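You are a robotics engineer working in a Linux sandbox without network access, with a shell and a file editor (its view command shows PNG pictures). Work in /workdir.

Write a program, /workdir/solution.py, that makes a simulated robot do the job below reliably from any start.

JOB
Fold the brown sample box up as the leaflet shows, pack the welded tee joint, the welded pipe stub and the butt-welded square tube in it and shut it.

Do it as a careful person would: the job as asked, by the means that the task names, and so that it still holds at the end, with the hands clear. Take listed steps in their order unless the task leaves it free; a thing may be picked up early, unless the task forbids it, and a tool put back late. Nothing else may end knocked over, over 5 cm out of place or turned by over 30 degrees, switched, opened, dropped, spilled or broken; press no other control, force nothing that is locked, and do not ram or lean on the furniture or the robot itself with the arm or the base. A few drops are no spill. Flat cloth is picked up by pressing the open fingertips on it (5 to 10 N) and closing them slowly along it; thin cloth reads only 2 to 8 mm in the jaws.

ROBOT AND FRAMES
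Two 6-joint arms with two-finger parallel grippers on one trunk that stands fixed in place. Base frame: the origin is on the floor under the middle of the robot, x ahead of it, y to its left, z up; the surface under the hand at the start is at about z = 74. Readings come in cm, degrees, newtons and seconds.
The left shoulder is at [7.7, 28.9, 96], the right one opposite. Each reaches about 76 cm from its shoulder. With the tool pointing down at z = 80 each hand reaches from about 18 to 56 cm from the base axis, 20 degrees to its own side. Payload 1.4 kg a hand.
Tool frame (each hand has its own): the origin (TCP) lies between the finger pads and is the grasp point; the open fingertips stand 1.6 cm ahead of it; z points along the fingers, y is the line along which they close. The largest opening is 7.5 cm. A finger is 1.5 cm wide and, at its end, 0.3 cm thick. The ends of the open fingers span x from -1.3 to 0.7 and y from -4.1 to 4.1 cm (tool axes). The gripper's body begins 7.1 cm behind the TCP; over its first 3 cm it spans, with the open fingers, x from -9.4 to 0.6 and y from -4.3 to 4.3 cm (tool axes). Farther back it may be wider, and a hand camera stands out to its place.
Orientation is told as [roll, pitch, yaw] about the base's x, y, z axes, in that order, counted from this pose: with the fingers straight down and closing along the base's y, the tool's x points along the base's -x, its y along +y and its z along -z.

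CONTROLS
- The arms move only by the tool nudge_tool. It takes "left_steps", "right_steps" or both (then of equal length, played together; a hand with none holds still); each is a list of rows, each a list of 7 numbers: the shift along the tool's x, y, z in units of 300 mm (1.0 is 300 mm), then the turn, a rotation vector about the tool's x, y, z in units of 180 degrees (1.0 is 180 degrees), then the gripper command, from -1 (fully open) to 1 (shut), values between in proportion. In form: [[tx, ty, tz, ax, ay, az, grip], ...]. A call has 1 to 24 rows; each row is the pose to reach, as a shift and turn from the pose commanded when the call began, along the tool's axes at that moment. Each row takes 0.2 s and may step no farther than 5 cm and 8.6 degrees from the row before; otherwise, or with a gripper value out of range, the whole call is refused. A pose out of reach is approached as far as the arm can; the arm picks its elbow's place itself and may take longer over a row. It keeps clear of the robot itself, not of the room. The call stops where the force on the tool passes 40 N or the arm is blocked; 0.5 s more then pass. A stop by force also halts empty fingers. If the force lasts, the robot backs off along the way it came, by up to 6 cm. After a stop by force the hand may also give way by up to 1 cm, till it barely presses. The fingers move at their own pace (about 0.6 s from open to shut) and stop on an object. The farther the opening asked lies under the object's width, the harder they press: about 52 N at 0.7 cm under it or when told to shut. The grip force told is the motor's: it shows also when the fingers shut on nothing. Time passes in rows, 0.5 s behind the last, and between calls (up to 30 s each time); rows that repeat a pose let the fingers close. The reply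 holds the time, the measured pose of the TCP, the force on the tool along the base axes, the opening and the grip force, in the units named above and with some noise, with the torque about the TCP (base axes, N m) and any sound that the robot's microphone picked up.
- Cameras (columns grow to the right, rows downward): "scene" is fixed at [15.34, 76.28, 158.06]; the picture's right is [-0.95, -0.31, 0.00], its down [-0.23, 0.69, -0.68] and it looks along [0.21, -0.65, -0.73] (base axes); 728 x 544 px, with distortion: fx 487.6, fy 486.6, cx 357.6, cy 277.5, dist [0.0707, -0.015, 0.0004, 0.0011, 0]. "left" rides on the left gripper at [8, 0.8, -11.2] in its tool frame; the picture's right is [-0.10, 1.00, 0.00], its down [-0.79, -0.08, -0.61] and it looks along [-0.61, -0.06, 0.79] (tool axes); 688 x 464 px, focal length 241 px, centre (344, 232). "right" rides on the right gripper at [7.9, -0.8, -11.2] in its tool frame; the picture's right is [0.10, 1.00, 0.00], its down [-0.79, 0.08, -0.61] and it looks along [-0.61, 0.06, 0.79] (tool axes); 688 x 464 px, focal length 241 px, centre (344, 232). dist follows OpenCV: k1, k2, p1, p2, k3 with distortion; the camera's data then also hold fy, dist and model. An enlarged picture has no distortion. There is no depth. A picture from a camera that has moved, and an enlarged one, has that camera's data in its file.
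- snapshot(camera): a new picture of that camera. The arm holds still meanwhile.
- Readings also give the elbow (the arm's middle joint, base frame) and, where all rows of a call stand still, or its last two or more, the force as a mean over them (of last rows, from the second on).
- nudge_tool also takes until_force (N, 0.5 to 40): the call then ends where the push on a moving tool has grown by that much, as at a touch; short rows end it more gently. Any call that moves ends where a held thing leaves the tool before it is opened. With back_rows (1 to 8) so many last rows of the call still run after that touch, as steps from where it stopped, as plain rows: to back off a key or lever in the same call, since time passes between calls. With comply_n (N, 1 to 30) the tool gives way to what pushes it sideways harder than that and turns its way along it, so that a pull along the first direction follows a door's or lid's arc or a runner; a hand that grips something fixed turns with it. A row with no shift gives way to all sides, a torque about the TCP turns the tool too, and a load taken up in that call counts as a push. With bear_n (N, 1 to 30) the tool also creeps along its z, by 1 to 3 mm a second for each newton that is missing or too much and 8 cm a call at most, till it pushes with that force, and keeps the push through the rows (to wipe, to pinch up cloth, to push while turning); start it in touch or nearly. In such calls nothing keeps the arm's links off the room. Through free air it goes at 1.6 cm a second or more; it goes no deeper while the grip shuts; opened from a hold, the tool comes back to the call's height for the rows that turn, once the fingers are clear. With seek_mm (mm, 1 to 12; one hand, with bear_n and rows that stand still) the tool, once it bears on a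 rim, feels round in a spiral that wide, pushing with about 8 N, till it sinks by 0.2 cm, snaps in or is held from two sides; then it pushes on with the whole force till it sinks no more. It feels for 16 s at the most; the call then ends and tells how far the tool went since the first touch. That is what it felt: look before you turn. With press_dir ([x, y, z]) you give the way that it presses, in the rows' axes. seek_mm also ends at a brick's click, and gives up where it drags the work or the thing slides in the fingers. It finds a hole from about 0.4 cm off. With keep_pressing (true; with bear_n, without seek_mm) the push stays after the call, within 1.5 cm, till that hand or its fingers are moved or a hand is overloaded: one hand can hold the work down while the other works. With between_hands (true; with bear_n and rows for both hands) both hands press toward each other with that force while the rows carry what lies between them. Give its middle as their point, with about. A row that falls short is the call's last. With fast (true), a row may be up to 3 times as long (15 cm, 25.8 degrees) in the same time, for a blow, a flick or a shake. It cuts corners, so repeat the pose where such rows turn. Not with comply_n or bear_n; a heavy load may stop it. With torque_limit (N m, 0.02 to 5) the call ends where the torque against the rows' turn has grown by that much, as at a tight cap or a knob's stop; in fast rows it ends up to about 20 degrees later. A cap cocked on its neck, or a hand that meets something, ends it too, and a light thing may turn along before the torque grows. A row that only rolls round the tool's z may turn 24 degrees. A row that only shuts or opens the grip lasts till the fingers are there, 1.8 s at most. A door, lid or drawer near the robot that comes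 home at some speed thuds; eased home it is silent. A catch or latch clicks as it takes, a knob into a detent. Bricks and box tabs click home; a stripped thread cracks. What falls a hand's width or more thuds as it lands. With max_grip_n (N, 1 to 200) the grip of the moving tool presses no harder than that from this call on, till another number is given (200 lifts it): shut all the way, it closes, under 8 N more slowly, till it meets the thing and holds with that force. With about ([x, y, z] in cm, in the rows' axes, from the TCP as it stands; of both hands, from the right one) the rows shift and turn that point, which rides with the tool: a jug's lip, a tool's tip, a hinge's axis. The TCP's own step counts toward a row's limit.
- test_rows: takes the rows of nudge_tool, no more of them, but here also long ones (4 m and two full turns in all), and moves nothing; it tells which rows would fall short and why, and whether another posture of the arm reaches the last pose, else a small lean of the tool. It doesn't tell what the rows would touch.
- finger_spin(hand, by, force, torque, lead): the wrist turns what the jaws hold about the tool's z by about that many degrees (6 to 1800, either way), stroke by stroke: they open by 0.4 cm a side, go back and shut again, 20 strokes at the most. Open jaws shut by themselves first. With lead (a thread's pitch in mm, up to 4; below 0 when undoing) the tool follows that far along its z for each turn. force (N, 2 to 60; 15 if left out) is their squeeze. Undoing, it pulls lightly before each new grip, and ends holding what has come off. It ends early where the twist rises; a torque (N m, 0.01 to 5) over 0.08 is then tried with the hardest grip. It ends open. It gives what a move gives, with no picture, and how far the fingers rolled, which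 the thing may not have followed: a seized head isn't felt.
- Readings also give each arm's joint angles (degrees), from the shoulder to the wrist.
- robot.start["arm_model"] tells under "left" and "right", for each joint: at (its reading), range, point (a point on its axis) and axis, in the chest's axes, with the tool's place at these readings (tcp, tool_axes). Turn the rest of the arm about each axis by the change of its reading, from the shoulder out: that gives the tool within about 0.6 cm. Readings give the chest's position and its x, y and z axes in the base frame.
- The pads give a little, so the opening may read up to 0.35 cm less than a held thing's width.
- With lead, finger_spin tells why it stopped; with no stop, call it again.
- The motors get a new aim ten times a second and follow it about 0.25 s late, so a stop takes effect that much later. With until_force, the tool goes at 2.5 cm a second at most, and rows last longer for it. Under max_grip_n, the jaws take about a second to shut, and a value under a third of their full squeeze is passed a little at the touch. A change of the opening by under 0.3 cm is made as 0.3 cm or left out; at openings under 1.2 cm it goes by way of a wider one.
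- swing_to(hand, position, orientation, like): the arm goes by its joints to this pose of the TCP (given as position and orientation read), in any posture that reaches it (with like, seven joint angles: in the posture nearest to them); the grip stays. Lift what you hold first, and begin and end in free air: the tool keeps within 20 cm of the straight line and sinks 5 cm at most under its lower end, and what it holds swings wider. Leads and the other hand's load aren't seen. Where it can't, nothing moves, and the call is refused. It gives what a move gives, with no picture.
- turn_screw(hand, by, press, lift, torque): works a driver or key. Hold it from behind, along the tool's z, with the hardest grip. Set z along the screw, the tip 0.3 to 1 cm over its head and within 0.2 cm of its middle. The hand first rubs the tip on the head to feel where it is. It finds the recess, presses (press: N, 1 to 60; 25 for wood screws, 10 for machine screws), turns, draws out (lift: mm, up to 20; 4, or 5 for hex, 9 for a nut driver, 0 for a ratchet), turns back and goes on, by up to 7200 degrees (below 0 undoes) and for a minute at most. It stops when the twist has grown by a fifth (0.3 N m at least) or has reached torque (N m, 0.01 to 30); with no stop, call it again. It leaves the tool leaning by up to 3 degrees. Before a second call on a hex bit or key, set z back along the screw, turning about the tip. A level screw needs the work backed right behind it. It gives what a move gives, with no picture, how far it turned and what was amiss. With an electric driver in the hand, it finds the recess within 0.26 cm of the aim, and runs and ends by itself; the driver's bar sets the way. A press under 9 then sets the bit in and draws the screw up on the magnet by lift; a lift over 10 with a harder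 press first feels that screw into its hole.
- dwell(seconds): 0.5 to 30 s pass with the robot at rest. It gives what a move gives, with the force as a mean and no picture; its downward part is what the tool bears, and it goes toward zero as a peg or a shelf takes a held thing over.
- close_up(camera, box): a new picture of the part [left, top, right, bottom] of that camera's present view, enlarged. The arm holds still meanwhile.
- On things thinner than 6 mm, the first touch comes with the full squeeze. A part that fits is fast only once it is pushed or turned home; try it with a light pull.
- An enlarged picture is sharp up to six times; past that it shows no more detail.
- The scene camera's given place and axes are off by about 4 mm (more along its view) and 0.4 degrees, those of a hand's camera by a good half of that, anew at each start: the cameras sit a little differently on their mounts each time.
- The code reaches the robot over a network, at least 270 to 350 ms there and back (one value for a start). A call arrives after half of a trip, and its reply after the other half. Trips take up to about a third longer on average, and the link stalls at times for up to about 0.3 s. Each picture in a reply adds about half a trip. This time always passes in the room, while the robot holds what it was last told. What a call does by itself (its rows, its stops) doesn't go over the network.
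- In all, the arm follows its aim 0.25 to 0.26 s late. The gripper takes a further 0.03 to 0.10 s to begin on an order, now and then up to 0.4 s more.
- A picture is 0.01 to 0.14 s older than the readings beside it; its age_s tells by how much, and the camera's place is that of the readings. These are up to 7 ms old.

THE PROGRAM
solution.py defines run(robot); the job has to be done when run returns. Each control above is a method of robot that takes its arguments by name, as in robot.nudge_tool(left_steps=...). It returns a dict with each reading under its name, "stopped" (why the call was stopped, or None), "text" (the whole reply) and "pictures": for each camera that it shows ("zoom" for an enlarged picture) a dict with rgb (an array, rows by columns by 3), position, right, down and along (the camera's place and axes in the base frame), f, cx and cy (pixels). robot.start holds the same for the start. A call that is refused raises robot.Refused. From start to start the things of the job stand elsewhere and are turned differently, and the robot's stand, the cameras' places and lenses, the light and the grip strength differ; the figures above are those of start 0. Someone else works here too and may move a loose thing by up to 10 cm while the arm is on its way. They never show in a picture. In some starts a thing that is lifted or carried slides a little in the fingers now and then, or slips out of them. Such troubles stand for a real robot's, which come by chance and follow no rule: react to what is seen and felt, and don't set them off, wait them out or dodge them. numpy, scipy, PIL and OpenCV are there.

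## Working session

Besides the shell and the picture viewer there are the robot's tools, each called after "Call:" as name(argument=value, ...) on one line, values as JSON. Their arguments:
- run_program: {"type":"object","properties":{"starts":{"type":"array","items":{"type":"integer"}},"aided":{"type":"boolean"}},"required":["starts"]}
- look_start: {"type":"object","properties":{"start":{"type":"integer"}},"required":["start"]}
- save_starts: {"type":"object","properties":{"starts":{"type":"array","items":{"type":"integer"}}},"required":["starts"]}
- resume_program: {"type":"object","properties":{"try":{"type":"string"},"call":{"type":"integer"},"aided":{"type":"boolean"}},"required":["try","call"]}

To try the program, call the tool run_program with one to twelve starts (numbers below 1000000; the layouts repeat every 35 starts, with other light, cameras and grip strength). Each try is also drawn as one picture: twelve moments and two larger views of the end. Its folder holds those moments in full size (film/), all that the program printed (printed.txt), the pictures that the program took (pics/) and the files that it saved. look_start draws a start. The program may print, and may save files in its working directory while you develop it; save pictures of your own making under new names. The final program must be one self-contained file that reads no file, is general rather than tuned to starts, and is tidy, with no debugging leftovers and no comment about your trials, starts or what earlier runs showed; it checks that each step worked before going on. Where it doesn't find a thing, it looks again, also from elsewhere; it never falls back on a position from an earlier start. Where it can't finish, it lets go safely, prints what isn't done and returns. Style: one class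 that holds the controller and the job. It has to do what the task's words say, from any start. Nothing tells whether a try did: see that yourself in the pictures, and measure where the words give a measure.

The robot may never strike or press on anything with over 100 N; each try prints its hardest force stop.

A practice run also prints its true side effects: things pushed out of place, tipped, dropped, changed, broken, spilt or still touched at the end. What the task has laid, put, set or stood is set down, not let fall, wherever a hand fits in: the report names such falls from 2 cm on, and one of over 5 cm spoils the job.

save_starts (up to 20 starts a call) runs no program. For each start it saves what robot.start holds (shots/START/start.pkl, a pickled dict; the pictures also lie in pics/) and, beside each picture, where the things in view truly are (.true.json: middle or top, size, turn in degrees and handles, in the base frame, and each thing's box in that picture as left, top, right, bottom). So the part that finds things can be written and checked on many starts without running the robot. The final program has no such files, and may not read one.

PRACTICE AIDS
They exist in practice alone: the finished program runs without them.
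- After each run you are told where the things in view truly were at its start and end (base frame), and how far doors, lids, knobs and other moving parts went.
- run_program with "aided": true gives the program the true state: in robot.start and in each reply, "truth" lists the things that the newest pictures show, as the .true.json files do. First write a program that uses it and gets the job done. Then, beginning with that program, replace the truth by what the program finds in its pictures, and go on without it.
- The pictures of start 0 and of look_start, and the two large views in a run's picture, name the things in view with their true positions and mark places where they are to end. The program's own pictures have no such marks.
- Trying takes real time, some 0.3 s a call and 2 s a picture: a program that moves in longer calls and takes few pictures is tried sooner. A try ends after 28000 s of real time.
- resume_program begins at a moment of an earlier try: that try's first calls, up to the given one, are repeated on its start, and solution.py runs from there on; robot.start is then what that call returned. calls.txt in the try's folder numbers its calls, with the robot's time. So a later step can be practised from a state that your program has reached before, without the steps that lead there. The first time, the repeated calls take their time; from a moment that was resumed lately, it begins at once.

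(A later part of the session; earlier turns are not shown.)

```bash
cd /workdir; awk '/MARK fold in the back/{f=1} f' runs/101_start36/printed.txt | cut -c1-230 | head -120
```

```text
MARK fold in the back ears call 169 t 500.4
[169] choose  6.56 [36.87  6.75 -8.9 ]
[169] chose  left ('wall top', 3.3, 1, 90) None 6.56
[177] closed w6.67 g11 F[ 1 -6 20] T: LS=84 LFE=90 LBE=93 RS=84 RFE=90 RBE=93 |37.2,6.3,-9
[178] rolled w5.23 g0 F[-3 -1 10] T: WT=3 LS=84 LFE=90 LBE=92 RS=84 RFE=90 RBE=93 |37.3,6.6,-9
[181] broken  T: WT=3 LS=84 LFE=90 LBE=92 RS=84 RFE=90 RBE=93 |37.4,6.8,-9
[186] closed w6.77 g10 F[-2 -4 20] T: WT=3 LS=84 LFE=90 LBE=92 RS=84 RFE=90 RBE=93 |37.4,6.7,-9
[187] rolled w5.57 g0 F[ 0 -2  9] T: WT=4 LS=84 LFE=90 LBE=92 RS=84 RFE=90 RBE=93 |37.5,7.1,-9
[190] broken  T: WT=4 LS=84 LFE=90 LBE=92 RS=84 RFE=90 RBE=93 |37.6,7.4,-9
[190] choose  8.75 [37.12  7.64 -8.9 ]
[190] chose  right (-2.5, 1) (-1, 0, -30) 8.75
[199] held w0.00 g46 F[ 2  0 19] T: WT=4 LS=84 LFE=90 LBE=92 RS=85 RFE=90 RBE=91 |37.6,7.4,-9
MARK held call 199 t 564.7
[208] lift w3.91 g1 F[-2 -4  0] T: FW=91 WT=18 IW=10 LS=84 LFE=91 LBE=92 RS=84 RFE=92 RBE=90 |37.6,7.4,-9
[212] raised  T: FW=46 WT=8 IW=2 LS=84 LFE=90 LBE=92 RS=84 RFE=90 RBE=90 |37.6,7.4,-9
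MARK raised call 212 t 587.8
[214] r w3.00 g0 F[-2 -1  0] tips [  2.6 -19.1   6. ] [  2.6 -16.3   6.9] z[ 0.    0.31 -0.95] [-0.03  0.03 -0.09] T: FW=46 WT=8 IW=2 LS=84 LFE=90 LBE=92 RS=84 RFE=90 RBE=90 |37.6,7.4,-9
[215] r w3.86 g0 F[-1 -2  0] tips [  2.5 -14.8   7.9] [  2.5 -11.1   9.1] z[ 0.    0.32 -0.95] [-0.06 -0.05 -0.16] T: FW=72 WT=9 IW=3 LS=84 LFE=90 LBE=92 RS=84 RFE=90 RBE=90 |37.6,7.4,-9
[216] r w4.44 g0 F[-1 -2  0] tips [  2.6 -12.4   8.1] [ 2.5 -8.3  9.6] z[ 0.01  0.33 -0.94] [-0.12 -0.34 -0.26] T: FW=89 WT=10 IW=3 LS=84 LFE=90 LBE=92 RS=84 RFE=90 RBE=90 |37.6,7.4,-9
[217] r w5.02 g0 F[-3 -5  1] tips [  2.5 -12.    7.8] [ 2.5 -7.2  9.5] z[ 0.    0.33 -0.94] [-0.13 -0.43 -0.33] T: FW=91 WT=15 IW=8 LS=84 LFE=91 LBE=92 RS=84 RFE=91 RBE=90 |37.6,7.4,-9
[218] r w5.04 g0 F[-2 -3  4] tips [  2.5 -11.1   7.3] [ 2.5 -6.3  9. ] z[ 0.01  0.32 -0.95] [-0.08 -0.32 -0.48] T: FW=91 WT=23 IW=13 LS=83 LFE=97 LBE=92 RS=84 RFE=99 RBE=90 |37.6,7.4,-9
[219] r w5.04 g0 F[ 0 -2  4] tips [  2.5 -10.1   6.3] [ 2.4 -5.3  8. ] z[ 0.01  0.33 -0.94] [-0.07 -0.47 -0.54] T: FW=91 WT=40 IW=14 LS=83 LFE=99 LBE=92 RS=84 RFE=101 RBE=90 |37.6,7.4,-9
[220] r w5.06 g1 F[0 0 6] tips [ 2.6 -9.8  5.2] [ 2.6 -5.   6.9] z[ 0.01  0.33 -0.94] [-0.16 -0.65 -0.5 ] T: FW=91 WT=56 IW=14 LS=84 LFE=97 LBE=92 RS=84 RFE=96 RBE=90 |37.6,7.4,-9
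[221] r w5.06 g1 F[-1  1  6] tips [  2.6 -10.1   4. ] [ 2.6 -5.3  5.5] z[ 0.    0.3  -0.95] [-0.21 -0.61 -0.2 ] T: FW=86 WT=80 IW=16 LS=87 LFE=93 LBE=92 RS=87 RFE=92 RBE=90 |37.6,7.4,-9
[222] r w4.51 g2 F[0 1 6] tips [ 2.5 -9.9  3.8] [ 2.5 -5.5  4.8] z[ 0.    0.23 -0.97] [-0.22 -0.53 -0.12] T: FW=83 WT=91 IW=17 LS=90 LFE=89 LBE=92 RS=90 RFE=89 RBE=90 |37.6,7.4,-9
[223] r w3.94 g1 F[-2  0 10] tips [ 2.4 -9.4  3.7] [ 2.4 -5.5  4.3] z[ 0.    0.13 -0.99] [-0.19 -0.56 -0.48] T: FW=84 WT=85 IW=33 LS=90 LFE=89 LBE=92 RS=90 RFE=89 RBE=90 |37.6,7.4,-9
[224] r w3.65 g0 F[-1  0  4] tips [ 2.4 -9.3  1.2] [ 2.4 -5.7  1.2] z[ 0.01  0.02 -1.  ] [-0.09 -0.53  0.  ] T: FW=89 WT=97 IW=53 LS=90 LFE=90 LBE=92 RS=90 RFE=90 RBE=90 |37.6,7.4,-9
[225] r w3.53 g1 F[5 5 0] tips [ 2.5 -9.2  0.4] [ 2.5 -5.7  0.4] z[ 0.01 -0.01 -1.  ] [-0.11 -0.57  0.  ] T: FW=89 WT=96 IW=55 LS=90 LFE=90 LBE=92 RS=90 RFE=90 RBE=90 |37.6,7.4,-9
MARK rolled call 225 t 612.2
[226] 98 200 0 w0.91 g60 F[ 0 -1  1] tips [ 2.5 -8.7  0.6] [ 2.5 -7.8  0.6] z[-0.02 -0.08 -1.  ] 0 T: FW=90 WT=68 IW=112 LS=90 LFE=90 LBE=92 RS=90 RFE=90 RBE=90 |37.7,7.5,-8
[227] 98 20 0 w0.96 g21 F[2 0 4] tips [ 2.5 -8.7  0.5] [ 2.5 -7.8  0.4] z[-0.02 -0.08 -1.  ] 0 T: FW=90 WT=69 IW=111 LS=90 LFE=90 LBE=92 RS=90 RFE=90 RBE=90 |37.7,7.5,-8
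[228] 98 11 0 w0.96 g13 F[ 0 -1  4] tips [ 2.5 -8.8  0.5] [ 2.5 -7.8  0.4] z[-0.02 -0.08 -1.  ] 0 T: FW=90 WT=69 IW=111 LS=90 LFE=90 LBE=92 RS=90 RFE=90 RBE=90 |37.7,7.5,-8
[229] 98 6 0 w0.98 g8 F[-2 -1  5] tips [ 2.5 -8.8  0.5] [ 2.5 -7.8  0.4] z[-0.02 -0.08 -1.  ] 0 T: FW=90 WT=71 IW=109 LS=90 LFE=90 LBE=92 RS=90 RFE=90 RBE=90 |37.7,7.5,-8
[230] 91 200 3 w3.05 g0 F[2 2 0] tips [ 2.5 -9.6  0.5] [ 2.5 -6.6  0.4] z[-0.   -0.04 -1.  ] 0 T: FW=90 WT=70 IW=109 LS=90 LFE=90 LBE=92 RS=90 RFE=90 RBE=90 |37.7,7.5,-8
[231] 91 7 0 w1.01 g7 F[-2 -1  0] tips [ 2.4 -8.8  0.9] [ 2.4 -7.8  0.9] z[ 0.  0. -1.] 0 T: FW=90 WT=70 IW=109 LS=90 LFE=90 LBE=92 RS=90 RFE=90 RBE=90 |37.7,7.5,-8
[232] 90 200 3 w3.02 g0 F[-2 -1  0] tips [ 2.7 -8.8  1.3] [ 2.7 -5.8  1.3] z[ 0.01  0.01 -1.  ] 0 T: FW=90 WT=70 IW=109 LS=89 LFE=90 LBE=92 RS=90 RFE=90 RBE=90 |37.7,7.5,-8
[236] press w0.00 g43 F[ 1  2 24] tips [ 2.5 -8.1  5.4] [ 2.5 -8.1  5.4] z[-0.   -0.01 -1.  ] 0 T: FW=90 WT=70 IW=108 LS=89 LFE=90 LBE=92 RS=89 RFE=90 RBE=90 |37.7,7.5,-8
[241] press w0.00 g43 F[-1 -1 23] tips [ 2.6 -7.7  5.2] [ 2.6 -7.7  5.2] z[ 0.   -0.01 -1.  ] 0 T: FW=90 WT=70 IW=108 LS=89 LFE=90 LBE=92 RS=89 RFE=90 RBE=90 |37.7,7.5,-8
[246] press w0.00 g43 F[-1 -1 25] tips [ 2.6 -8.4  5.3] [ 2.6 -8.4  5.3] z[ 0. -0. -1.] 0 T: FW=90 WT=70 IW=108 LS=89 LFE=90 LBE=92 RS=89 RFE=90 RBE=90 |37.7,7.5,-8
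[253] look [243, 69] [0.3 0.  0. ] WT-10 IW-54 RBE+3 BAD
[253] front  T: FW=90 WT=70 IW=108 LS=89 LFE=90 LBE=92 RS=89 RFE=90 RBE=90 |37.7,7.5,-8
[253] choose  8.75 [37.3  7.8 -8. ]
[253] chose  right (-2.5, 1) (-1, 0, -30) 8.75
[258] look [207, 115] [ 0.2 -0.  -0. ] WT-10 IW-54 RBE+3 BAD
[261] held w0.00 g46 F[ 2  0 18] T: FW=90 WT=70 IW=108 LS=89 LFE=90 LBE=92 RS=89 RFE=90 RBE=90 |37.7,7.5,-8
MARK held call 261 t 692.7
MARK raised call 261 t 692.7
[263] r w3.07 g0 F[-1 -2  1] tips [ 2.4 -8.7  3.3] [ 2.4 -5.8  4.3] z[-0.    0.31 -0.95] [ 0.06  0.08 -0.11] T: FW=90 WT=70 IW=108 LS=88 LFE=90 LBE=92 RS=89 RFE=90 RBE=90 |37.7,7.5,-8
[264] r w3.65 g0 F[-1 -2  1] tips [  2.2 -10.6   0.5] [ 2.1 -6.9  0.3] z[-0.   -0.05 -1.  ] [0.44 0.95 0.  ] T: FW=90 WT=70 IW=107 LS=88 LFE=90 LBE=92 RS=89 RFE=90 RBE=90 |37.7,7.5,-8
[265] r w3.65 g0 F[-2 -2  1] tips [  2.2 -10.3   0.6] [ 2.2 -6.6  0.3] z[-0.02 -0.07 -1.  ] [0.74 1.6  0.  ] T: FW=90 WT=70 IW=107 LS=88 LFE=90 LBE=92 RS=89 RFE=90 RBE=90 |37.7,7.5,-8
[266] r w3.65 g0 F[-1 -3  2] tips [ 2.3 -9.9  0.7] [ 2.3 -6.3  0.4] z[-0.03 -0.09 -1.  ] [0.97 2.03 0.  ] T: FW=90 WT=70 IW=107 LS=88 LFE=90 LBE=92 RS=89 RFE=90 RBE=90 |37.7,7.5,-8
[267] r w3.65 g0 F[-7 -7  3] tips [ 2.4 -9.4  0.7] [ 2.4 -5.8  0.3] z[-0.03 -0.11 -0.99] [1.04 2.08 0.  ] T: FW=90 WT=70 IW=107 LS=88 LFE=90 LBE=92 RS=89 RFE=90 RBE=90 |37.7,7.5,-8
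MARK rolled call 267 t 705.5
[268] 98 200 0 w0.91 g60 F[ 0 -2  2] tips [ 2.6 -8.8  0.7] [ 2.6 -7.9  0.6] z[-0.01 -0.09 -1.  ] 0 T: FW=90 WT=68 IW=112 LS=88 LFE=90 LBE=92 RS=88 RFE=90 RBE=90 |37.8,7.6,-8 tilt 1 z74.2
[269] 98 20 0 w0.96 g21 F[-1 -3  5] tips [ 2.6 -8.8  0.5] [ 2.6 -7.9  0.4] z[-0.01 -0.08 -1.  ] 0 T: FW=90 WT=69 IW=111 LS=88 LFE=90 LBE=92 RS=88 RFE=90 RBE=90 |37.8,7.6,-8
[270] 98 11 0 w0.98 g13 F[ 0 -1  5] tips [ 2.6 -8.8  0.5] [ 2.6 -7.8  0.4] z[-0.01 -0.08 -1.  ] 0 T: FW=90 WT=69 IW=111 LS=88 LFE=90 LBE=92 RS=88 RFE=90 RBE=90 |37.8,7.6,-8
[271] 98 6 0 w1.01 g7 F[-1 -2  4] tips [ 2.6 -8.9  0.4] [ 2.6 -7.8  0.4] z[-0.01 -0.09 -1.  ] 0 T: FW=90 WT=70 IW=110 LS=88 LFE=90 LBE=92 RS=88 RFE=90 RBE=90 |37.8,7.6,-8
[272] 91 200 3 w2.95 g0 F[2 1 0] tips [ 2.4 -9.4  0.5] [ 2.4 -6.4  0.4] z[-0.   -0.03 -1.  ] 0 T: FW=90 WT=70 IW=109 LS=88 LFE=90 LBE=92 RS=88 RFE=90 RBE=90 |37.8,7.6,-8
[273] 91 7 0 w0.89 g20 F[-1  0  0] tips [ 2.4 -8.9  1. ] [ 2.4 -8.   1. ] z[-0. -0. -1.] 0 T: FW=90 WT=70 IW=110 LS=88 LFE=90 LBE=92 RS=88 RFE=90 RBE=90 |37.8,7.6,-8
[274] 90 200 3 w3.00 g0 F[-1 -1  1] tips [ 2.6 -8.8  1.4] [ 2.6 -5.8  1.4] z[ 0.  0. -1.] 0 T: FW=90 WT=70 IW=109 LS=88 LFE=90 LBE=92 RS=88 RFE=90 RBE=90 |37.8,7.6,-8
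[278] press w0.00 g46 F[-2 -3 24] tips [ 2.3 -8.2  5.4] [ 2.3 -8.2  5.4] z[ 0.   -0.01 -1.  ] 0 T: FW=90 WT=70 IW=108 LS=88 LFE=90 LBE=92 RS=88 RFE=90 RBE=90 |37.8,7.6,-8
[283] press w0.00 g46 F[ 0 -1 23] tips [ 2.4 -8.   5.4] [ 2.4 -8.   5.4] z[ 0. -0. -1.] 0 T: FW=90 WT=70 IW=108 LS=88 LFE=90 LBE=92 RS=88 RFE=90 RBE=90 |37.8,7.6,-8
[288] press w0.00 g46 F[ 0  0 25] tips [ 2.4 -8.5  5.3] [ 2.4 -8.5  5.3] z[ 0. -0. -1.] 0 T: FW=90 WT=70 IW=108 LS=88 LFE=90 LBE=92 RS=88 RFE=90 RBE=90 |37.8,7.6,-8
[295] look [254, 69] [0.3 0.  0.5] WT-10 IW-56 RBE+3 BAD
[295] front  T: FW=90 WT=70 IW=108 LS=88 LFE=90 LBE=92 RS=88 RFE=90 RBE=90 |37.8,7.6,-8
[295] choose  8.75 [37.42  7.89 -7.49]
[295] chose  right (-2.5, 1) (-1, 0, -30) 8.75
[300] look [210, 114] [ 0.3 -0.   0.5] WT-10 IW-56 RBE+3 BAD
[303] held w0.00 g46 F[ 0 -1 20] T: FW=90 WT=70 IW=108 LS=88 LFE=90 LBE=92 RS=88 RFE=90 RBE=89 |37.8,7.6,-8
MARK held call 303 t 786.3
MARK raised call 303 t 786.3
[305] r w3.00 g0 F[-2  0  0] tips [ 2.6 -8.7  3.5] [ 2.6 -5.9  4.4] z[ 0.    0.31 -0.95] [-0.02  0.18 -0.15] T: FW=90 WT=70 IW=108 LS=88 LFE=90 LBE=92 RS=88 RFE=90 RBE=89 |37.8,7.6,-8
[306] r w4.01 g0 F[ 3  2 -1] tips [  1.8 -11.4   1.1] [ 1.8 -7.4  1.2] z[-0.01  0.03 -1.  ] [0.64 1.41 0.  ] T: FW=90 WT=70 IW=107 LS=88 LFE=90 LBE=92 RS=88 RFE=90 RBE=89 |37.8,7.6,-8
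[307] r w4.01 g0 F[-1 -1  1] tips [  2.3 -10.    1.1] [ 2.3 -6.   1.2] z[-0.02  0.03 -1.  ] [0.79 1.72 0.  ] T: FW=90 WT=70 IW=107 LS=88 LFE=90 LBE=92 RS=88 RFE=90 RBE=89 |37.8,7.6,-8
[308] r w3.72 g0 F[-3 -2  2] tips [ 2.6 -9.2  0.5] [ 2.6 -5.5  0.3] z[-0.01 -0.06 -1.  ] [0.73 1.64 0.  ] T: FW=90 WT=70 IW=107 LS=88 LFE=90 LBE=92 RS=88 RFE=90 RBE=89 |37.8,7.6,-8
[309] r w3.46 g3 F[-3 -3  3] tips [ 2.6 -8.9  0.5] [ 2.6 -5.5  0.3] z[-0.02 -0.08 -1.  ] [0.61 1.43 0.  ] T: FW=90 WT=69 IW=108 LS=88 LFE=90 LBE=92 RS=88 RFE=90 RBE=89 |37.8,7.6,-8
MARK rolled call 309 t 799.0
[310] 98 200 0 w0.89 g60 F[1 0 1] tips [ 2.7 -8.8  0.5] [ 2.7 -7.9  0.4] z[-0.01 -0.08 -1.  ] 0 T: FW=90 WT=69 IW=112 LS=88 LFE=90 LBE=92 RS=88 RFE=90 RBE=89 |37.8,7.7,-7
[311] 98 20 0 w0.96 g21 F[3 3 4] tips [ 2.8 -8.8  0.4] [ 2.8 -7.8  0.3] z[-0.01 -0.08 -1.  ] 0 T: FW=90 WT=69 IW=111 LS=88 LFE=90 LBE=92 RS=88 RFE=90 RBE=89 |37.8,7.7,-7
[312] 98 11 0 w0.96 g13 F[3 3 5] tips [ 2.8 -8.8  0.4] [ 2.8 -7.8  0.3] z[-0.01 -0.08 -1.  ] 0 T: FW=90 WT=70 IW=110 LS=88 LFE=90 LBE=92 RS=88 RFE=90 RBE=89 |37.8,7.7,-7
[313] 98 6 0 w0.98 g8 F[-1 -1  4] tips [ 2.7 -8.9  0.4] [ 2.7 -7.9  0.3] z[-0.01 -0.08 -1.  ] 0 T: FW=90 WT=70 IW=110 LS=88 LFE=90 LBE=92 RS=88 RFE=90 RBE=89 |37.8,7.7,-7
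[314] 91 200 3 w3.00 g0 F[2 1 0] tips [ 2.6 -9.6  0.5] [ 2.6 -6.7  0.4] z[ 0.   -0.05 -1.  ] 0 T: FW=90 WT=70 IW=109 LS=88 LFE=90 LBE=92 RS=88 RFE=90 RBE=89 |37.8,7.7,-7
[315] 91 7 0 w0.91 g5 F[-1  1  0] tips [ 2.5 -8.9  0.8] [ 2.5 -8.   0.8] z[ 0.   -0.01 -1.  ] 0 T: FW=90 WT=70 IW=110 LS=88 LFE=90 LBE=92 RS=88 RFE=90 RBE=89 |37.8,7.7,-7
[316] 90 200 3 w3.02 g0 F[-2 -1  0] tips [ 2.8 -8.8  1.3] [ 2.8 -5.8  1.4] z[ 0.01  0.   -1.  ] 0 T: FW=90 WT=70 IW=109 LS=88 LFE=90 LBE=92 RS=88 RFE=90 RBE=89 |37.8,7.7,-7
[320] press w0.00 g43 F[-3 -1 24] tips [ 2.5 -8.3  5.3] [ 2.5 -8.3  5.3] z[ 0. -0. -1.] 0 T: FW=90 WT=70 IW=108 LS=88 LFE=90 LBE=92 RS=88 RFE=90 RBE=89 |37.8,7.7,-7
[325] press w0.00 g43 F[ 1  0 23] tips [ 2.5 -7.9  5.3] [ 2.5 -7.9  5.3] z[-0. -0. -1.] 0 T: FW=90 WT=70 IW=108 LS=88 LFE=90 LBE=92 RS=88 RFE=90 RBE=89 |37.8,7.7,-7
[330] press w0.00 g44 F[ 1  1 24] tips [ 2.6 -8.4  5.3] [ 2.6 -8.4  5.3] z[ 0.   -0.01 -1.  ] 0 T: FW=90 WT=70 IW=108 LS=88 LFE=90 LBE=92 RS=88 RFE=90 RBE=89 |37.8,7.7,-7
[337] look [247, 70] [ 0.3 -0.  -0.1] WT-10 IW-52 RBE+4 BAD
[337] front  T: FW=90 WT=70 IW=108 LS=88 LFE=90 LBE=92 RS=88 RFE=90 RBE=89 |37.8,7.7,-7
[337] choose  8.75 [37.47  7.97 -7.13]
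[337] chose  right (-2.5, 1) (-1, 0, -30) 8.75
[342] look [210, 108] [ 0.3 -0.  -0.1] WT-10 IW-52 RBE+4 BAD
[345] held w0.00 g46 F[ 0 -1 18] T: FW=90 WT=70 IW=108 LS=88 LFE=90 LBE=92 RS=88 RFE=90 RBE=89 |37.8,7.7,-7
MARK held call 345 t 880.8
MARK raised call 345 t 880.8
[347] r w3.02 g0 F[-2 -1 -1] tips [ 2.6 -8.7  3.3] [ 2.6 -5.8  4.2] z[ 0.    0.31 -0.95] [-0.04  0.08 -0.12] T: FW=90 WT=70 IW=107 LS=88 LFE=90 LBE=92 RS=88 RFE=90 RBE=89 |37.8,7.7,-7
[348] r w3.62 g0 F[-2 -2  1] tips [  2.1 -10.5   0.5] [ 2.1 -6.9  0.3] z[-0.01 -0.05 -1.  ] [0.33 0.91 0.  ] T: FW=90 WT=70 IW=107 LS=88 LFE=90 LBE=92 RS=88 RFE=90 RBE=89 |37.8,7.7,-7
[349] r w3.62 g0 F[-2 -2  0] tips [  2.2 -10.    0.6] [ 2.2 -6.4  0.3] z[-0.01 -0.07 -1.  ] [0.62 1.41 0.  ] T: FW=90 WT=70 IW=107 LS=88 LFE=90 LBE=92 RS=88 RFE=90 RBE=89 |37.8,7.7,-7
[350] r w3.62 g0 F[-2 -2  1] tips [ 2.3 -9.8  0.6] [ 2.3 -6.2  0.3] z[-0.03 -0.08 -1.  ] [0.83 1.78 0.  ] T: FW=90 WT=70 IW=107 LS=88 LFE=90 LBE=92 RS=88 RFE=90 RBE=89 |37.8,7.7,-7
[351] r w3.60 g0 F[-2 -4  3] tips [ 2.4 -9.5  0.7] [ 2.3 -5.9  0.3] z[-0.03 -0.1  -0.99] [0.95 1.92 0.  ] T: FW=90 WT=70 IW=107 LS=88 LFE=90 LBE=92 RS=88 RFE=90 RBE=89 |37.8,7.7,-7
MARK rolled call 351 t 893.1
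[352] 98 200 0 w0.91 g60 F[-1 -2  2] tips [ 2.5 -8.8  0.6] [ 2.5 -7.9  0.5] z[-0.01 -0.08 -1.  ] 0 T: FW=90 WT=69 IW=111 LS=88 LFE=90 LBE=92 RS=88 RFE=90 RBE=89 |37.9,7.8,-7
[353] 98 20 0 w0.96 g21 F[-1 -3  5] tips [ 2.6 -8.8  0.4] [ 2.6 -7.8  0.3] z[-0.01 -0.08 -1.  ] 0 T: FW=90 WT=70 IW=111 LS=88 LFE=90 LBE=92 RS=88 RFE=90 RBE=89 |37.9,7.8,-7
[354] 98 11 0 w0.96 g13 F[ 0 -2  5] tips [ 2.6 -8.8  0.4] [ 2.6 -7.8  0.3] z[-0.01 -0.08 -1.  ] 0 T: FW=90 WT=70 IW=110 LS=88 LFE=90 LBE=92 RS=88 RFE=90 RBE=89 |37.9,7.8,-7
[355] 98 6 0 w1.01 g8 F[0 0 5] tips [ 2.6 -8.8  0.4] [ 2.6 -7.8  0.3] z[-0.01 -0.09 -1.  ] 0 T: FW=90 WT=71 IW=110 LS=88 LFE=90 LBE=92 RS=88 RFE=90 RBE=89 |37.9,7.8,-7
[356] 91 200 3 w3.05 g0 F[3 1 0] tips [ 2.4 -9.5  0.5] [ 2.4 -6.5  0.4] z[-0.   -0.05 -1.  ] 0 T: FW=90 WT=70 IW=109 LS=88 LFE=90 LBE=92 RS=88 RFE=90 RBE=89 |37.9,7.8,-7
[357] 91 7 0 w1.03 g8 F[-2 -1  0] tips [ 2.4 -8.9  0.9] [ 2.4 -7.8  0.9] z[ 0.   -0.01 -1.  ] 0 T: FW=90 WT=69 IW=109 LS=88 LFE=90 LBE=92 RS=88 RFE=90 RBE=89 |37.9,7.8,-7
[358] 90 200 3 w3.02 g0 F[-3 -2  0] tips [ 2.7 -8.7  1.4] [ 2.7 -5.7  1.4] z[ 0.01  0.   -1.  ] 0 T: FW=90 WT=69 IW=109 LS=88 LFE=90 LBE=92 RS=88 RFE=90 RBE=89 |37.9,7.8,-7
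[362] press w0.00 g46 F[ 1  1 23] tips [ 2.4 -8.1  5.2] [ 2.4 -8.1  5.2] z[ 0.   -0.01 -1.  ] 0 T: FW=50 WT=53 IW=69 LS=90 LFE=90 LBE=92 RS=90 RFE=89 RBE=89 |37.9,7.8,-7
[367] press w0.00 g46 F[-3 -2 22] tips [ 2.5 -8.1  5.2] [ 2.5 -8.1  5.2] z[ 0.01 -0.01 -1.  ] 0 T: FW=50 WT=53 IW=68 LS=90 LFE=92 LBE=92 RS=90 RFE=91 RBE=89 |37.9,7.8,-7
[372] press w0.00 g46 F[-1 -1 23] tips [ 2.4 -8.5  5.1] [ 2.4 -8.5  5.1] z[ 0.   -0.01 -1.  ] 0 T: FW=48 WT=55 IW=67 LS=90 LFE=92 LBE=92 RS=90 RFE=92 RBE=89 |37.9,7.8,-7
[379] front  T: FW=48 WT=53 IW=65 LS=85 LFE=91 LBE=92 RS=85 RFE=91 RBE=89 |37.9,7.8,-7
[379] choose  8.75 [37.59  8.07 -6.58]
[379] chose  right (-2.5, 1) (-1, 0, -30) 8.75
[387] held w0.00 g46 F[ 3 -2 17] T: FW=48 WT=53 IW=65 LS=85 LFE=91 LBE=92 RS=85 RFE=91 RBE=88 |37.9,7.8,-7
MARK held call 387 t 973.8
MARK raised call 387 t 973.8
[389] r w3.02 g0 F[-1 -3  2] tips [  2.6 -12.9   4.5] [  2.6 -10.    5.4] z[ 0.01  0.3  -0.95] [-0.05  0.38 -0.43] T: FW=57 WT=53 IW=62 LS=85 LFE=101 LBE=92 RS=86 RFE=100 RBE=88 |37.9,7.8,-7
[390] r w3.00 g0 F[-2 -4  5] tips [  2.6 -12.6   4.5] [ 2.6 -9.8  5.4] z[ 0.01  0.3  -0.95] [-0.14  0.56 -0.84] T: FW=60 WT=54 IW=62 LS=86 LFE=105 LBE=92 RS=86 RFE=104 RBE=88 |37.9,7.8,-7
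[391] r w3.55 g0 F[-1 -5 21] tips [  2.6 -10.2   5.3] [ 2.6 -6.7  5.3] z[-0.   -0.02 -1.  ] [-0.15  1.29 -2.74] T: FW=89 WT=57 IW=45 LS=92 LFE=131 LBE=92 RS=85 RFE=94 RBE=88 |37.9,7.8,-7
```

```bash
cd /workdir; for r in 101_start41 101_start63 099_start75 099_start102; do echo == $r; awk '/MARK rolled/{f=1} /MARK roll the front/{f=0} f' runs/$r/printed.txt | cut -c1-200 | sed 's/ LS=.*|/ |/' | head -30; done
```

```text
== 101_start41
MARK rolled call 291 t 737.6
[292] 98 200 0 w0.91 g58 F[-1 -3  2] tips [ 0.1 -8.8  0.8] [ 0.1 -7.9  0.7] z[-0.02 -0.08 -1.  ] 0 T: FW=90 WT=70 IW=110 |41.5,7.2,-5
[293] 98 20 0 w0.94 g23 F[3 0 5] tips [ 0.1 -8.8  0.8] [ 0.1 -7.8  0.7] z[-0.01 -0.07 -1.  ] 0 T: FW=90 WT=71 IW=109 |41.5,7.2,-5
[294] 98 11 0 w0.98 g13 F[0 0 7] tips [ 0.1 -8.8  0.8] [ 0.1 -7.8  0.7] z[-0.01 -0.08 -1.  ] 0 T: FW=90 WT=72 IW=108 |41.5,7.2,-6
[295] 98 6 0 w1.02 g8 F[2 1 6] tips [ 0.1 -8.8  0.7] [ 0.1 -7.8  0.6] z[-0.01 -0.08 -1.  ] 0 T: FW=90 WT=77 IW=104 |41.5,7.2,-6
[296] 91 200 3 w3.02 g0 F[1 0 2] tips [  0.  -10.    0.8] [ 0.  -7.   0.6] z[-0.01 -0.05 -1.  ] 0 T: FW=90 WT=78 IW=102 |41.5,7.2,-6
[297] 91 7 0 w0.86 g33 F[-1  1  0] tips [-0.  -8.8  0.9] [-0.  -8.   0.9] z[ 0. -0. -1.] 0 T: FW=90 WT=80 IW=101 |41.5,7.2,-6
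[298] 90 200 3 w2.98 g0 F[-1 -1  1] tips [ 0.3 -8.8  1.5] [ 0.3 -5.8  1.5] z[ 0.01  0.   -1.  ] 0 T: FW=90 WT=80 IW=100 |41.5,7.2,-6
NOTE 301 heard: click, click
[302] press w0.00 g44 F[-2 -1 24] tips [ 0.1 -8.3  5.7] [ 0.1 -8.3  5.7] z[-0.   -0.01 -1.  ] 2 T: FW=90 WT=91 IW=88 |41.4,7.2,-6
[309] front  T: FW=90 WT=91 IW=88 |41.4,7.2,-6
== 101_start63
MARK rolled call 285 t 710.0
[286] 98 200 0 w0.90 g55 F[-1 -2  2] tips [-2.5 -8.9  0.9] [-2.5 -8.   0.9] z[-0.03 -0.08 -1.  ] 0 T: FW=90 WT=69 IW=111 |39.4,13.1,-5 tilt 1 z74.2
[287] 98 20 0 w0.99 g23 F[-2 -4  4] tips [-2.5 -8.9  0.7] [-2.5 -7.9  0.6] z[-0.02 -0.08 -1.  ] 0 T: FW=90 WT=70 IW=110 |39.4,13.1,-5
[288] 98 11 0 w0.99 g12 F[-2 -3  5] tips [-2.5 -8.9  0.7] [-2.5 -7.9  0.6] z[-0.02 -0.08 -1.  ] 0 T: FW=90 WT=71 IW=109 |39.4,13.1,-5
[289] 98 6 0 w1.05 g8 F[-1 -1  5] tips [-2.5 -9.   0.7] [-2.5 -7.9  0.6] z[-0.02 -0.09 -1.  ] 0 T: FW=90 WT=74 IW=106 |39.4,13.1,-5
[290] 91 200 3 w3.00 g0 F[ 4  3 -1] tips [-2.5 -9.8  0.8] [-2.5 -6.8  0.7] z[-0.01 -0.05 -1.  ] 0 T: FW=90 WT=76 IW=104 |39.4,13.1,-5
[291] 91 7 0 w0.87 g28 F[-2 -1 -1] tips [-2.6 -8.9  1. ] [-2.6 -8.   1. ] z[-0. -0. -1.] 0 T: FW=90 WT=79 IW=102 |39.4,13.1,-5
[292] 90 200 3 w2.97 g0 F[-2 -2  0] tips [-2.2 -8.7  1.4] [-2.2 -5.8  1.5] z[ 0.01  0.01 -1.  ] 0 T: FW=90 WT=79 IW=100 |39.4,13.1,-5
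NOTE 296 heard: click, click
[296] press w0.00 g42 F[-2 -1 23] tips [-2.5 -8.2  5.5] [-2.5 -8.2  5.5] z[-0.   -0.01 -1.  ] 2 T: FW=90 WT=90 IW=90 |39.4,13.1,-5
[303] front  T: FW=90 WT=90 IW=89 |39.4,13.1,-5
== 099_start75
MARK rolled call 261 t 675.4
[262] 98 200 0 w0.90 g54 F[3 0 1] tips [ 2.2 -8.8  0.6] [ 2.2 -7.9  0.5] z[-0.03 -0.07 -1.  ] 0 T: FW=90 WT=69 IW=111 |38.6,4.2,-2
[263] 98 20 0 w0.94 g24 F[ 0 -1  6] tips [ 2.3 -8.8  0.5] [ 2.3 -7.8  0.5] z[-0.03 -0.07 -1.  ] 0 T: FW=90 WT=69 IW=111 |38.6,4.2,-2
[264] 98 11 0 w0.96 g12 F[ 0 -1  6] tips [ 2.3 -8.8  0.5] [ 2.3 -7.8  0.4] z[-0.03 -0.08 -1.  ] 0 T: FW=90 WT=70 IW=110 |38.6,4.2,-2
[265] 98 6 0 w1.00 g8 F[ 0 -1  4] tips [ 2.3 -8.8  0.5] [ 2.3 -7.8  0.4] z[-0.02 -0.08 -1.  ] 0 T: FW=90 WT=72 IW=108 |38.6,4.2,-2
[266] 91 200 3 w2.98 g0 F[-3 -3  1] tips [ 2.4 -9.3  0.5] [ 2.3 -6.3  0.4] z[-0.   -0.04 -1.  ] 0 T: FW=90 WT=74 IW=105 |38.6,4.2,-2
[267] 91 7 0 w0.92 g8 F[0 1 0] tips [ 2.4 -8.8  1. ] [ 2.4 -7.9  1. ] z[ 0. -0. -1.] 0 T: FW=90 WT=77 IW=103 |38.6,4.2,-2
[268] 90 200 3 w3.04 g0 F[-2 -2 -1] tips [ 2.8 -8.7  1.2] [ 2.8 -5.7  1.2] z[ 0.01  0.   -1.  ] 0 T: FW=90 WT=77 IW=102 |38.6,4.2,-2
NOTE 272 heard: click, click
[272] press w0.00 g40 F[-2  0 25] tips [ 2.5 -8.1  5.3] [ 2.5 -8.1  5.3] z[-0.01 -0.01 -1.  ] 2 T: FW=90 WT=93 IW=86 |38.6,4.2,-2
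[279] front  T: FW=90 WT=93 IW=86 |38.6,4.2,-2
== 099_start102
MARK rolled call 213 t 566.6
[214] 98 200 0 w0.92 g51 F[0 1 6] tips [ 5.  -7.9  1.1] [ 5.  -8.8  1.2] z[-0.01 -0.08 -1.  ] 0 T: FW=90 WT=69 IW=111 |41.9,22.0,167
[215] 98 20 0 w0.94 g22 F[0 1 9] tips [ 5.  -7.9  1.1] [ 5.  -8.8  1.2] z[-0.01 -0.08 -1.  ] 0 T: FW=90 WT=69 IW=111 |41.9,22.0,167
[216] 98 11 0 w0.97 g12 F[ 0 -1  8] tips [ 5.  -7.9  1.1] [ 5.  -8.8  1.1] z[-0.01 -0.08 -1.  ] 0 T: FW=90 WT=71 IW=109 |41.9,22.0,167
[217] 98 6 0 w1.00 g7 F[0 0 7] tips [ 5.  -7.9  1. ] [ 5.  -8.9  1.1] z[-0.01 -0.08 -1.  ] 0 T: FW=90 WT=76 IW=105 |41.9,22.0,167
[218] 91 200 3 w3.00 g0 F[-1  0  1] tips [ 5.  -5.8  1. ] [ 5.  -8.8  1.1] z[-0.   -0.02 -1.  ] 0 T: FW=90 WT=76 IW=103 |41.9,22.0,167
[219] 91 7 0 w0.87 g43 F[-5 -2  1] tips [ 5.  -8.   1.1] [ 5.  -8.9  1.1] z[ 0.   -0.01 -1.  ] 0 T: FW=90 WT=79 IW=102 |41.9,22.0,167
[220] 90 200 3 w3.00 g0 F[1 0 0] tips [ 5.1 -5.7  1. ] [ 5.1 -8.7  1. ] z[ 0.01  0.   -1.  ] 0 T: FW=90 WT=78 IW=101 |41.9,22.0,167
NOTE 224 heard: click, click
[224] press w0.00 g39 F[-1  1 24] tips [ 4.8 -8.3  5.2] [ 4.8 -8.3  5.2] z[-0.  0. -1.] 2 T: FW=90 WT=82 IW=97 |41.9,22.0,167
[231] front  T: FW=90 WT=83 IW=96 |41.9,22.0,167
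```

```bash
cd /workdir; awk '/MARK fold in the back/{f=1} f' runs/101_start47/printed.txt | cut -c1-230 | sed 's/LBE=[0-9]* //; s/RBE=[0-9]* //' | head -75
```

```text
MARK fold in the back ears call 174 t 472.4
[174] choose  5.28 [ 40.5  16.  -14. ]
[179] pinched w0.22 g58 F[-1  1  2] T: LS=88 LFE=90 RS=84 RFE=90 |39.2,15.0,-22
[181] r w0.22 g58 F[-1  1  1] [-0.1  -0.04 -0.03] T: LS=87 LFE=90 RS=84 RFE=90 |40.4,15.2,-15
[185] slid  T: LS=82 LFE=90 RS=84 RFE=90 |40.4,15.2,-15
[185] choose  8.67 [ 40.76  15.83 -14.72]
[185] chose  left ('wall top', 3.3, 1, 90) None 8.67
[193] closed w6.95 g15 F[ 0 -6 21] T: LS=82 LFE=90 RS=84 RFE=90 |40.4,15.1,-15
[194] rolled w5.48 g0 F[ 0 -3  9] T: LS=82 LFE=90 RS=84 RFE=90 |40.4,15.0,-15
[197] broken  T: LS=82 LFE=90 RS=84 RFE=90 |40.4,15.1,-15
[202] closed w6.95 g15 F[ 0 -5 20] T: LS=82 LFE=90 RS=84 RFE=90 |40.4,15.0,-15
[203] rolled w5.57 g0 F[-4  0 12] T: WT=2 LS=82 LFE=90 RS=84 RFE=90 |40.4,15.0,-15
[206] broken  T: WT=3 LS=82 LFE=90 RS=84 RFE=90 |40.5,15.1,-15
[211] closed w6.58 g9 F[ 0 -4 21] T: WT=3 LS=82 LFE=90 RS=84 RFE=90 |40.4,14.9,-15
[212] rolled w5.41 g0 F[-2 -2 10] T: WT=4 LS=82 LFE=90 RS=84 RFE=90 |40.6,15.4,-15
[215] broken  T: WT=4 LS=82 LFE=90 RS=84 RFE=90 |40.6,15.4,-15
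[215] choose  7.65 [ 40.94  16.05 -14.86]
[215] chose  right (-5, -1) (-1, 0, -30) 7.65
[224] held w0.00 g39 F[ 1  0 19] T: WT=4 LS=82 LFE=90 RS=87 RFE=90 |40.8,15.4,-15
MARK held call 224 t 568.4
[234] lift w4.09 g2 F[-2 -5  0] T: FW=91 WT=18 IW=12 LS=82 LFE=97 RS=84 RFE=99 |40.8,15.4,-15
[238] raised  T: FW=46 WT=7 IW=4 LS=82 LFE=90 RS=84 RFE=91 |40.8,15.4,-15
MARK raised call 238 t 596.3
[240] r w2.97 g0 F[ 1 -1  0] tips [ -4.9 -16.1   7. ] [ -4.9 -19.    6.1] z[-0.    0.32 -0.95] [-0.05  0.   -0.09] T: FW=46 WT=7 IW=4 LS=82 LFE=90 RS=84 RFE=91 |40.8,15.4,-15
[241] r w3.96 g0 F[-2 -4 -1] tips [ -5.  -11.2   9.1] [ -5.  -14.9   7.8] z[-0.    0.32 -0.95] [-0.09  0.01 -0.12] T: FW=72 WT=8 IW=5 LS=82 LFE=90 RS=84 RFE=91 |40.8,15.4,-15
[242] r w4.53 g0 F[-1 -4  0] tips [-5.1 -7.9  9.9] [ -5.1 -12.2   8.4] z[ 0.    0.34 -0.94] [-0.15 -0.48 -0.42] T: FW=90 WT=9 IW=5 LS=82 LFE=90 RS=84 RFE=91 |40.8,15.4,-15
[243] r w4.53 g0 F[0 0 1] tips [-5.1 -7.8  9.8] [ -5.  -12.1   8.2] z[ 0.    0.35 -0.94] [-0.25 -1.04 -0.68] T: FW=90 WT=10 IW=6 LS=82 LFE=91 RS=84 RFE=91 |40.8,15.4,-15
[244] r w4.53 g0 F[-2 -3  1] tips [-5.  -8.   9.7] [ -5.  -12.3   8.1] z[ 0.01  0.36 -0.93] [-0.33 -1.44 -0.87] T: FW=89 WT=10 IW=6 LS=82 LFE=90 RS=84 RFE=91 |40.8,15.4,-15
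[245] r w5.02 g0 F[-1 -3  1] tips [-5.  -7.6  9.5] [ -4.9 -12.3   7.7] z[ 0.01  0.36 -0.93] [-0.27 -1.28 -1.  ] T: FW=90 WT=12 IW=8 LS=82 LFE=91 RS=84 RFE=91 |40.8,15.4,-15
[246] r w5.02 g0 F[-1 -4  3] tips [-5.  -6.6  8.7] [ -4.9 -11.3   7. ] z[ 0.    0.34 -0.94] [-0.18 -0.96 -0.98] T: FW=92 WT=21 IW=14 LS=82 LFE=102 RS=84 RFE=106 |40.8,15.4,-15
[247] r w5.04 g0 F[-2 -4  4] tips [-5.  -5.6  7.8] [ -4.9 -10.3   6. ] z[-0.    0.34 -0.94] [-0.18 -0.94 -0.88] T: FW=92 WT=41 IW=16 LS=82 LFE=104 RS=84 RFE=107 |40.8,15.4,-15
[248] r w5.06 g1 F[-2 -2  7] tips [-4.9 -5.3  6.9] [ -4.8 -10.1   5.1] z[ 0.    0.34 -0.94] [-0.26 -0.93 -0.84] T: FW=92 WT=55 IW=16 LS=82 LFE=101 RS=84 RFE=104 |40.8,15.4,-15
[249] r w5.06 g1 F[0 0 8] tips [-4.9 -5.3  6.3] [ -4.8 -10.1   4.7] z[ 0.    0.31 -0.95] [-0.32 -0.85 -1.07] T: FW=92 WT=57 IW=23 LS=83 LFE=101 RS=84 RFE=102 |40.8,15.4,-15
[250] r w4.77 g0 F[-1 -2 12] tips [-5.  -5.3  5.7] [-4.9 -9.9  4.5] z[ 0.    0.25 -0.97] [-0.33 -0.84 -1.54] T: FW=91 WT=55 IW=40 LS=84 LFE=101 RS=84 RFE=101 |40.8,15.4,-15
[251] r w4.03 g1 F[2 2 3] tips [-5.3 -6.4  1.2] [ -5.3 -10.5   0.8] z[-0.01  0.1  -1.  ] [ 0.03 -0.27  0.  ] T: FW=89 WT=68 IW=93 LS=88 LFE=90 RS=88 RFE=90 |40.8,15.4,-15
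[252] r w4.03 g1 F[-2 -3  0] tips [-5.3 -6.3  1.8] [ -5.3 -10.3   1.5] z[-0.03  0.09 -1.  ] [0.4  0.18 0.  ] T: FW=88 WT=64 IW=92 LS=88 LFE=89 RS=88 RFE=89 |40.8,15.4,-15
[253] r w4.00 g1 F[0 0 1] tips [-5.5 -6.1  1.8] [ -5.5 -10.1   1.5] z[-0.03  0.07 -1.  ] [0.86 0.49 0.  ] T: FW=88 WT=64 IW=92 LS=88 LFE=89 RS=88 RFE=89 |40.8,15.4,-15
[254] r w3.72 g1 F[ 0 -2  2] tips [-5.2 -5.4  0.6] [-5.2 -9.1  0.7] z[-0.04 -0.01 -1.  ] [0.98 0.32 0.  ] T: FW=88 WT=60 IW=89 LS=87 LFE=89 RS=87 RFE=89 |40.8,15.4,-15
[255] r w3.56 g9 F[2 5 3] tips [-5.1 -5.4  0.7] [-5.1 -8.9  0.8] z[-0.04 -0.04 -1.  ] [0.97 0.09 0.  ] T: FW=89 WT=59 IW=91 LS=87 LFE=90 RS=87 RFE=90 |40.8,15.4,-15
MARK rolled call 255 t 623.6
[256] 98 200 0 w0.92 g57 F[ 0 -2  4] tips [-5.3 -8.   1.1] [-5.3 -8.9  1.2] z[-0.02 -0.1  -1.  ] 0 T: FW=90 WT=64 IW=116 LS=88 LFE=90 RS=88 RFE=90 |40.8,15.5,-16 tilt 1 z74.3
[257] 98 20 0 w1.03 g24 F[-2 -3  6] tips [-5.4 -8.   0.7] [-5.4 -9.   0.8] z[-0.02 -0.1  -0.99] 0 T: FW=90 WT=64 IW=116 LS=88 LFE=90 RS=88 RFE=90 |40.8,15.5,-16
[258] 98 11 0 w1.06 g13 F[ 0 -3  6] tips [-5.4 -8.   0.7] [-5.4 -9.   0.8] z[-0.02 -0.1  -0.99] 0 T: FW=90 WT=64 IW=116 LS=88 LFE=90 RS=88 RFE=90 |40.8,15.5,-16
[259] 98 6 0 w1.10 g7 F[ 0 -2  6] tips [-5.4 -7.9  0.7] [-5.4 -9.   0.8] z[-0.02 -0.1  -0.99] 0 T: FW=90 WT=64 IW=116 LS=88 LFE=90 RS=88 RFE=90 |40.8,15.5,-16
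[260] 91 200 3 w2.99 g1 F[1 2 0] tips [-5.1 -5.8  0.7] [-5.1 -8.8  0.7] z[-0.   -0.02 -1.  ] 0 T: FW=89 WT=54 IW=103 LS=88 LFE=90 RS=88 RFE=90 |40.8,15.5,-16
[261] 91 7 0 w0.90 g11 F[0 0 0] tips [-5.1 -7.9  0.8] [-5.1 -8.8  0.8] z[ 0. -0. -1.] 0 T: FW=90 WT=59 IW=120 LS=88 LFE=90 RS=88 RFE=90 |40.8,15.5,-16
[262] 90 200 3 w3.04 g2 F[-2 -3  0] tips [-5.1 -5.7  1.4] [-5.1 -8.7  1.4] z[-0.01  0.   -1.  ] 0 T: FW=89 WT=51 IW=105 LS=88 LFE=90 RS=88 RFE=90 |40.8,15.5,-16
[266] press w0.77 g58 F[-1 -2 20] tips [-5.4 -8.1  5.1] [-5.4 -8.8  5.1] z[-0.01 -0.01 -1.  ] 0 T: FW=90 WT=50 IW=124 LS=88 LFE=90 RS=88 RFE=90 |40.8,15.5,-16
[271] press w0.77 g58 F[ 0  0 21] tips [-5.5 -8.   5.1] [-5.5 -8.8  5.1] z[-0.01 -0.01 -1.  ] 0 T: FW=90 WT=53 IW=122 LS=88 LFE=90 RS=88 RFE=90 |40.8,15.5,-16
[276] press w0.77 g58 F[ 1  0 21] tips [-5.4 -8.1  5.1] [-5.5 -8.9  5.1] z[-0.02 -0.01 -1.  ] 0 T: FW=90 WT=54 IW=122 LS=88 LFE=90 RS=88 RFE=90 |40.8,15.5,-16
[283] look [32, 0] [0.4 0.9 1.7] FW-38 WT-7 IW-92 RBE+3 BAD
[284] look [120, 0] [ 0.4 -0.3  2. ] FW-32 WT-10 IW-94 RS-6 RBE+3 BAD
[284] front  T: FW=90 WT=52 IW=122 LS=88 LFE=90 RS=88 RFE=90 |40.2,14.6,-16 tilt 4 z76.6
[284] choose  7.62 [ 40.95  14.9  -14.04]
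[284] chose  right (5, 1) (-1, 0, -30) 7.62
[290] look [0, 0] [0.5 0.2 2. ] FW+6 WT+9 IW-45 LS+5 RBE+3 BAD
[291] look [222, 132] [-0.1  0.   1. ] FW+21 WT+9 IW-45 LS+5 RBE+3 BAD
[294] held w0.00 g45 F[ 0 -1 19] T: FW=52 WT=33 IW=73 LS=82 LFE=88 RS=84 RFE=88 |40.1,14.1,-16
MARK held call 294 t 712.8
MARK raised call 294 t 712.8
[296] r w2.97 g0 F[-2 -2  1] tips [ -5.  -10.7   6.7] [-5.  -7.8  7.6] z[-0.    0.32 -0.95] [ 0.01  0.01 -0.1 ] T: FW=52 WT=33 IW=73 LS=82 LFE=88 RS=84 RFE=88 |40.1,14.1,-16
[297] r w5.04 g2 F[-1 -4 12] tips [ -5.  -11.7   5.2] [-5.  -6.8  6.3] z[-0.01  0.23 -0.97] [ 0.3   1.04 -0.35] T: FW=54 WT=37 IW=77 LS=83 LFE=93 RS=84 RFE=88 |40.1,14.1,-16
[298] r w5.06 g2 F[-2 -6 14] tips [ -5.1 -11.5   5.2] [-5.1 -6.5  6.2] z[-0.02  0.2  -0.98] [ 0.57  1.93 -0.56] T: FW=56 WT=37 IW=77 LS=83 LFE=95 RS=84 RFE=90 |40.1,14.1,-16
[299] r w5.06 g2 F[-2 -8 17] tips [ -5.1 -11.3   5.3] [-5.1 -6.3  6.2] z[-0.02  0.18 -0.98] [ 0.83  2.5  -0.72] T: FW=57 WT=37 IW=77 LS=84 LFE=97 RS=84 RFE=92 |40.1,14.1,-16
[300] r w4.60 g5 F[ 1 -6 20] tips [ -5.2 -10.9   5.5] [-5.1 -6.3  5.9] z[-0.03  0.09 -1.  ] [ 1.09  2.5  -1.41] T: FW=62 WT=39 IW=76 LS=85 LFE=104 RS=86 RFE=99 |40.1,14.1,-16
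[301] r w4.60 g4 F[-3 -8 21] tips [ -5.2 -10.9   5.5] [-5.1 -6.3  5.9] z[-0.03  0.09 -1.  ] [ 1.33  2.5  -2.08] T: FW=62 WT=40 IW=75 LS=85 LFE=104 RS=86 RFE=99 |40.1,14.1,-16
[302] r w4.60 g4 F[-3 -7 24] tips [ -5.2 -10.8   5.4] [-5.1 -6.2  5.8] z[-0.04  0.09 -1.  ] [ 1.56  2.5  -2.7 ] T: FW=62 WT=42 IW=73 LS=86 LFE=104 RS=86 RFE=100 |40.1,14.1,-16
[303] r w4.07 g5 F[-3 -8 25] tips [ -5.2 -10.7   5.5] [-5.2 -6.6  5.4] z[-0.08 -0.01 -1.  ] [ 1.87  2.5  -3.5 ] T: FW=62 WT=40 IW=80 LS=91 LFE=106 RS=90 RFE=101 |40.1,14.1,-16
[304] r w4.07 g4 F[-4 -9 27] tips [ -5.2 -10.6   5.4] [-5.2 -6.6  5.4] z[-0.08 -0.02 -1.  ] [ 2.16  2.5  -3.5 ] T: FW=63 WT=40 IW=80 LS=91 LFE=106 RS=91 RFE=101 |40.1,14.1,-16
[305] r w4.07 g5 F[-3 -8 28] tips [ -5.1 -10.6   5.5] [-5.1 -6.6  5.4] z[-0.08 -0.02 -1.  ] [ 2.44  2.5  -3.5 ] T: FW=63 WT=40 IW=80 LS=91 LFE=107 RS=91 RFE=102 |40.1,14.1,-16
[306] r w3.85 g16 F[ 1 -3 28] tips [ -5.1 -10.    5.7] [-5.2 -6.2  5.3] z[-0.11 -0.11 -0.99] [ 2.5  2.5 -3.5] T: FW=70 WT=37 IW=81 LS=92 LFE=114 RS=91 RFE=106 |40.1,14.1,-16
[307] r w3.85 g16 F[ 2 -2 29] tips [ -5.1 -10.    5.7] [-5.2 -6.1  5.3] z[-0.11 -0.11 -0.99] [ 2.5  2.5 -3.5] T: FW=70 WT=39 IW=79 LS=92 LFE=114 RS=91 RFE=106 |40.1,14.1,-16
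[308] r w3.81 g13 F[ 0 -4 28] tips [-5.1 -9.9  5.7] [-5.2 -6.2  5.3] z[-0.11 -0.11 -0.99] [ 2.5  2.5 -3.5] T: FW=70 WT=40 IW=77 LS=92 LFE=114 RS=91 RFE=106 |40.1,14.1,-16
[309] r w3.81 g13 F[ 0 -4 27] tips [ -5.4 -10.5   5.2] [-5.5 -6.7  4.7] z[-0.13 -0.15 -0.98] [ 2.5  2.5 -3.5] T: FW=72 WT=40 IW=77 LS=92 LFE=116 RS=91 RFE=106 |40.1,14.1,-16
[310] r w3.76 g12 F[ 0 -4 28] tips [-5.1 -9.8  5.8] [-5.2 -6.   5.3] z[-0.11 -0.12 -0.99] [ 2.5  2.5 -3.5] T: FW=72 WT=42 IW=75 LS=92 LFE=116 RS=91 RFE=106 |40.1,14.1,-16
```

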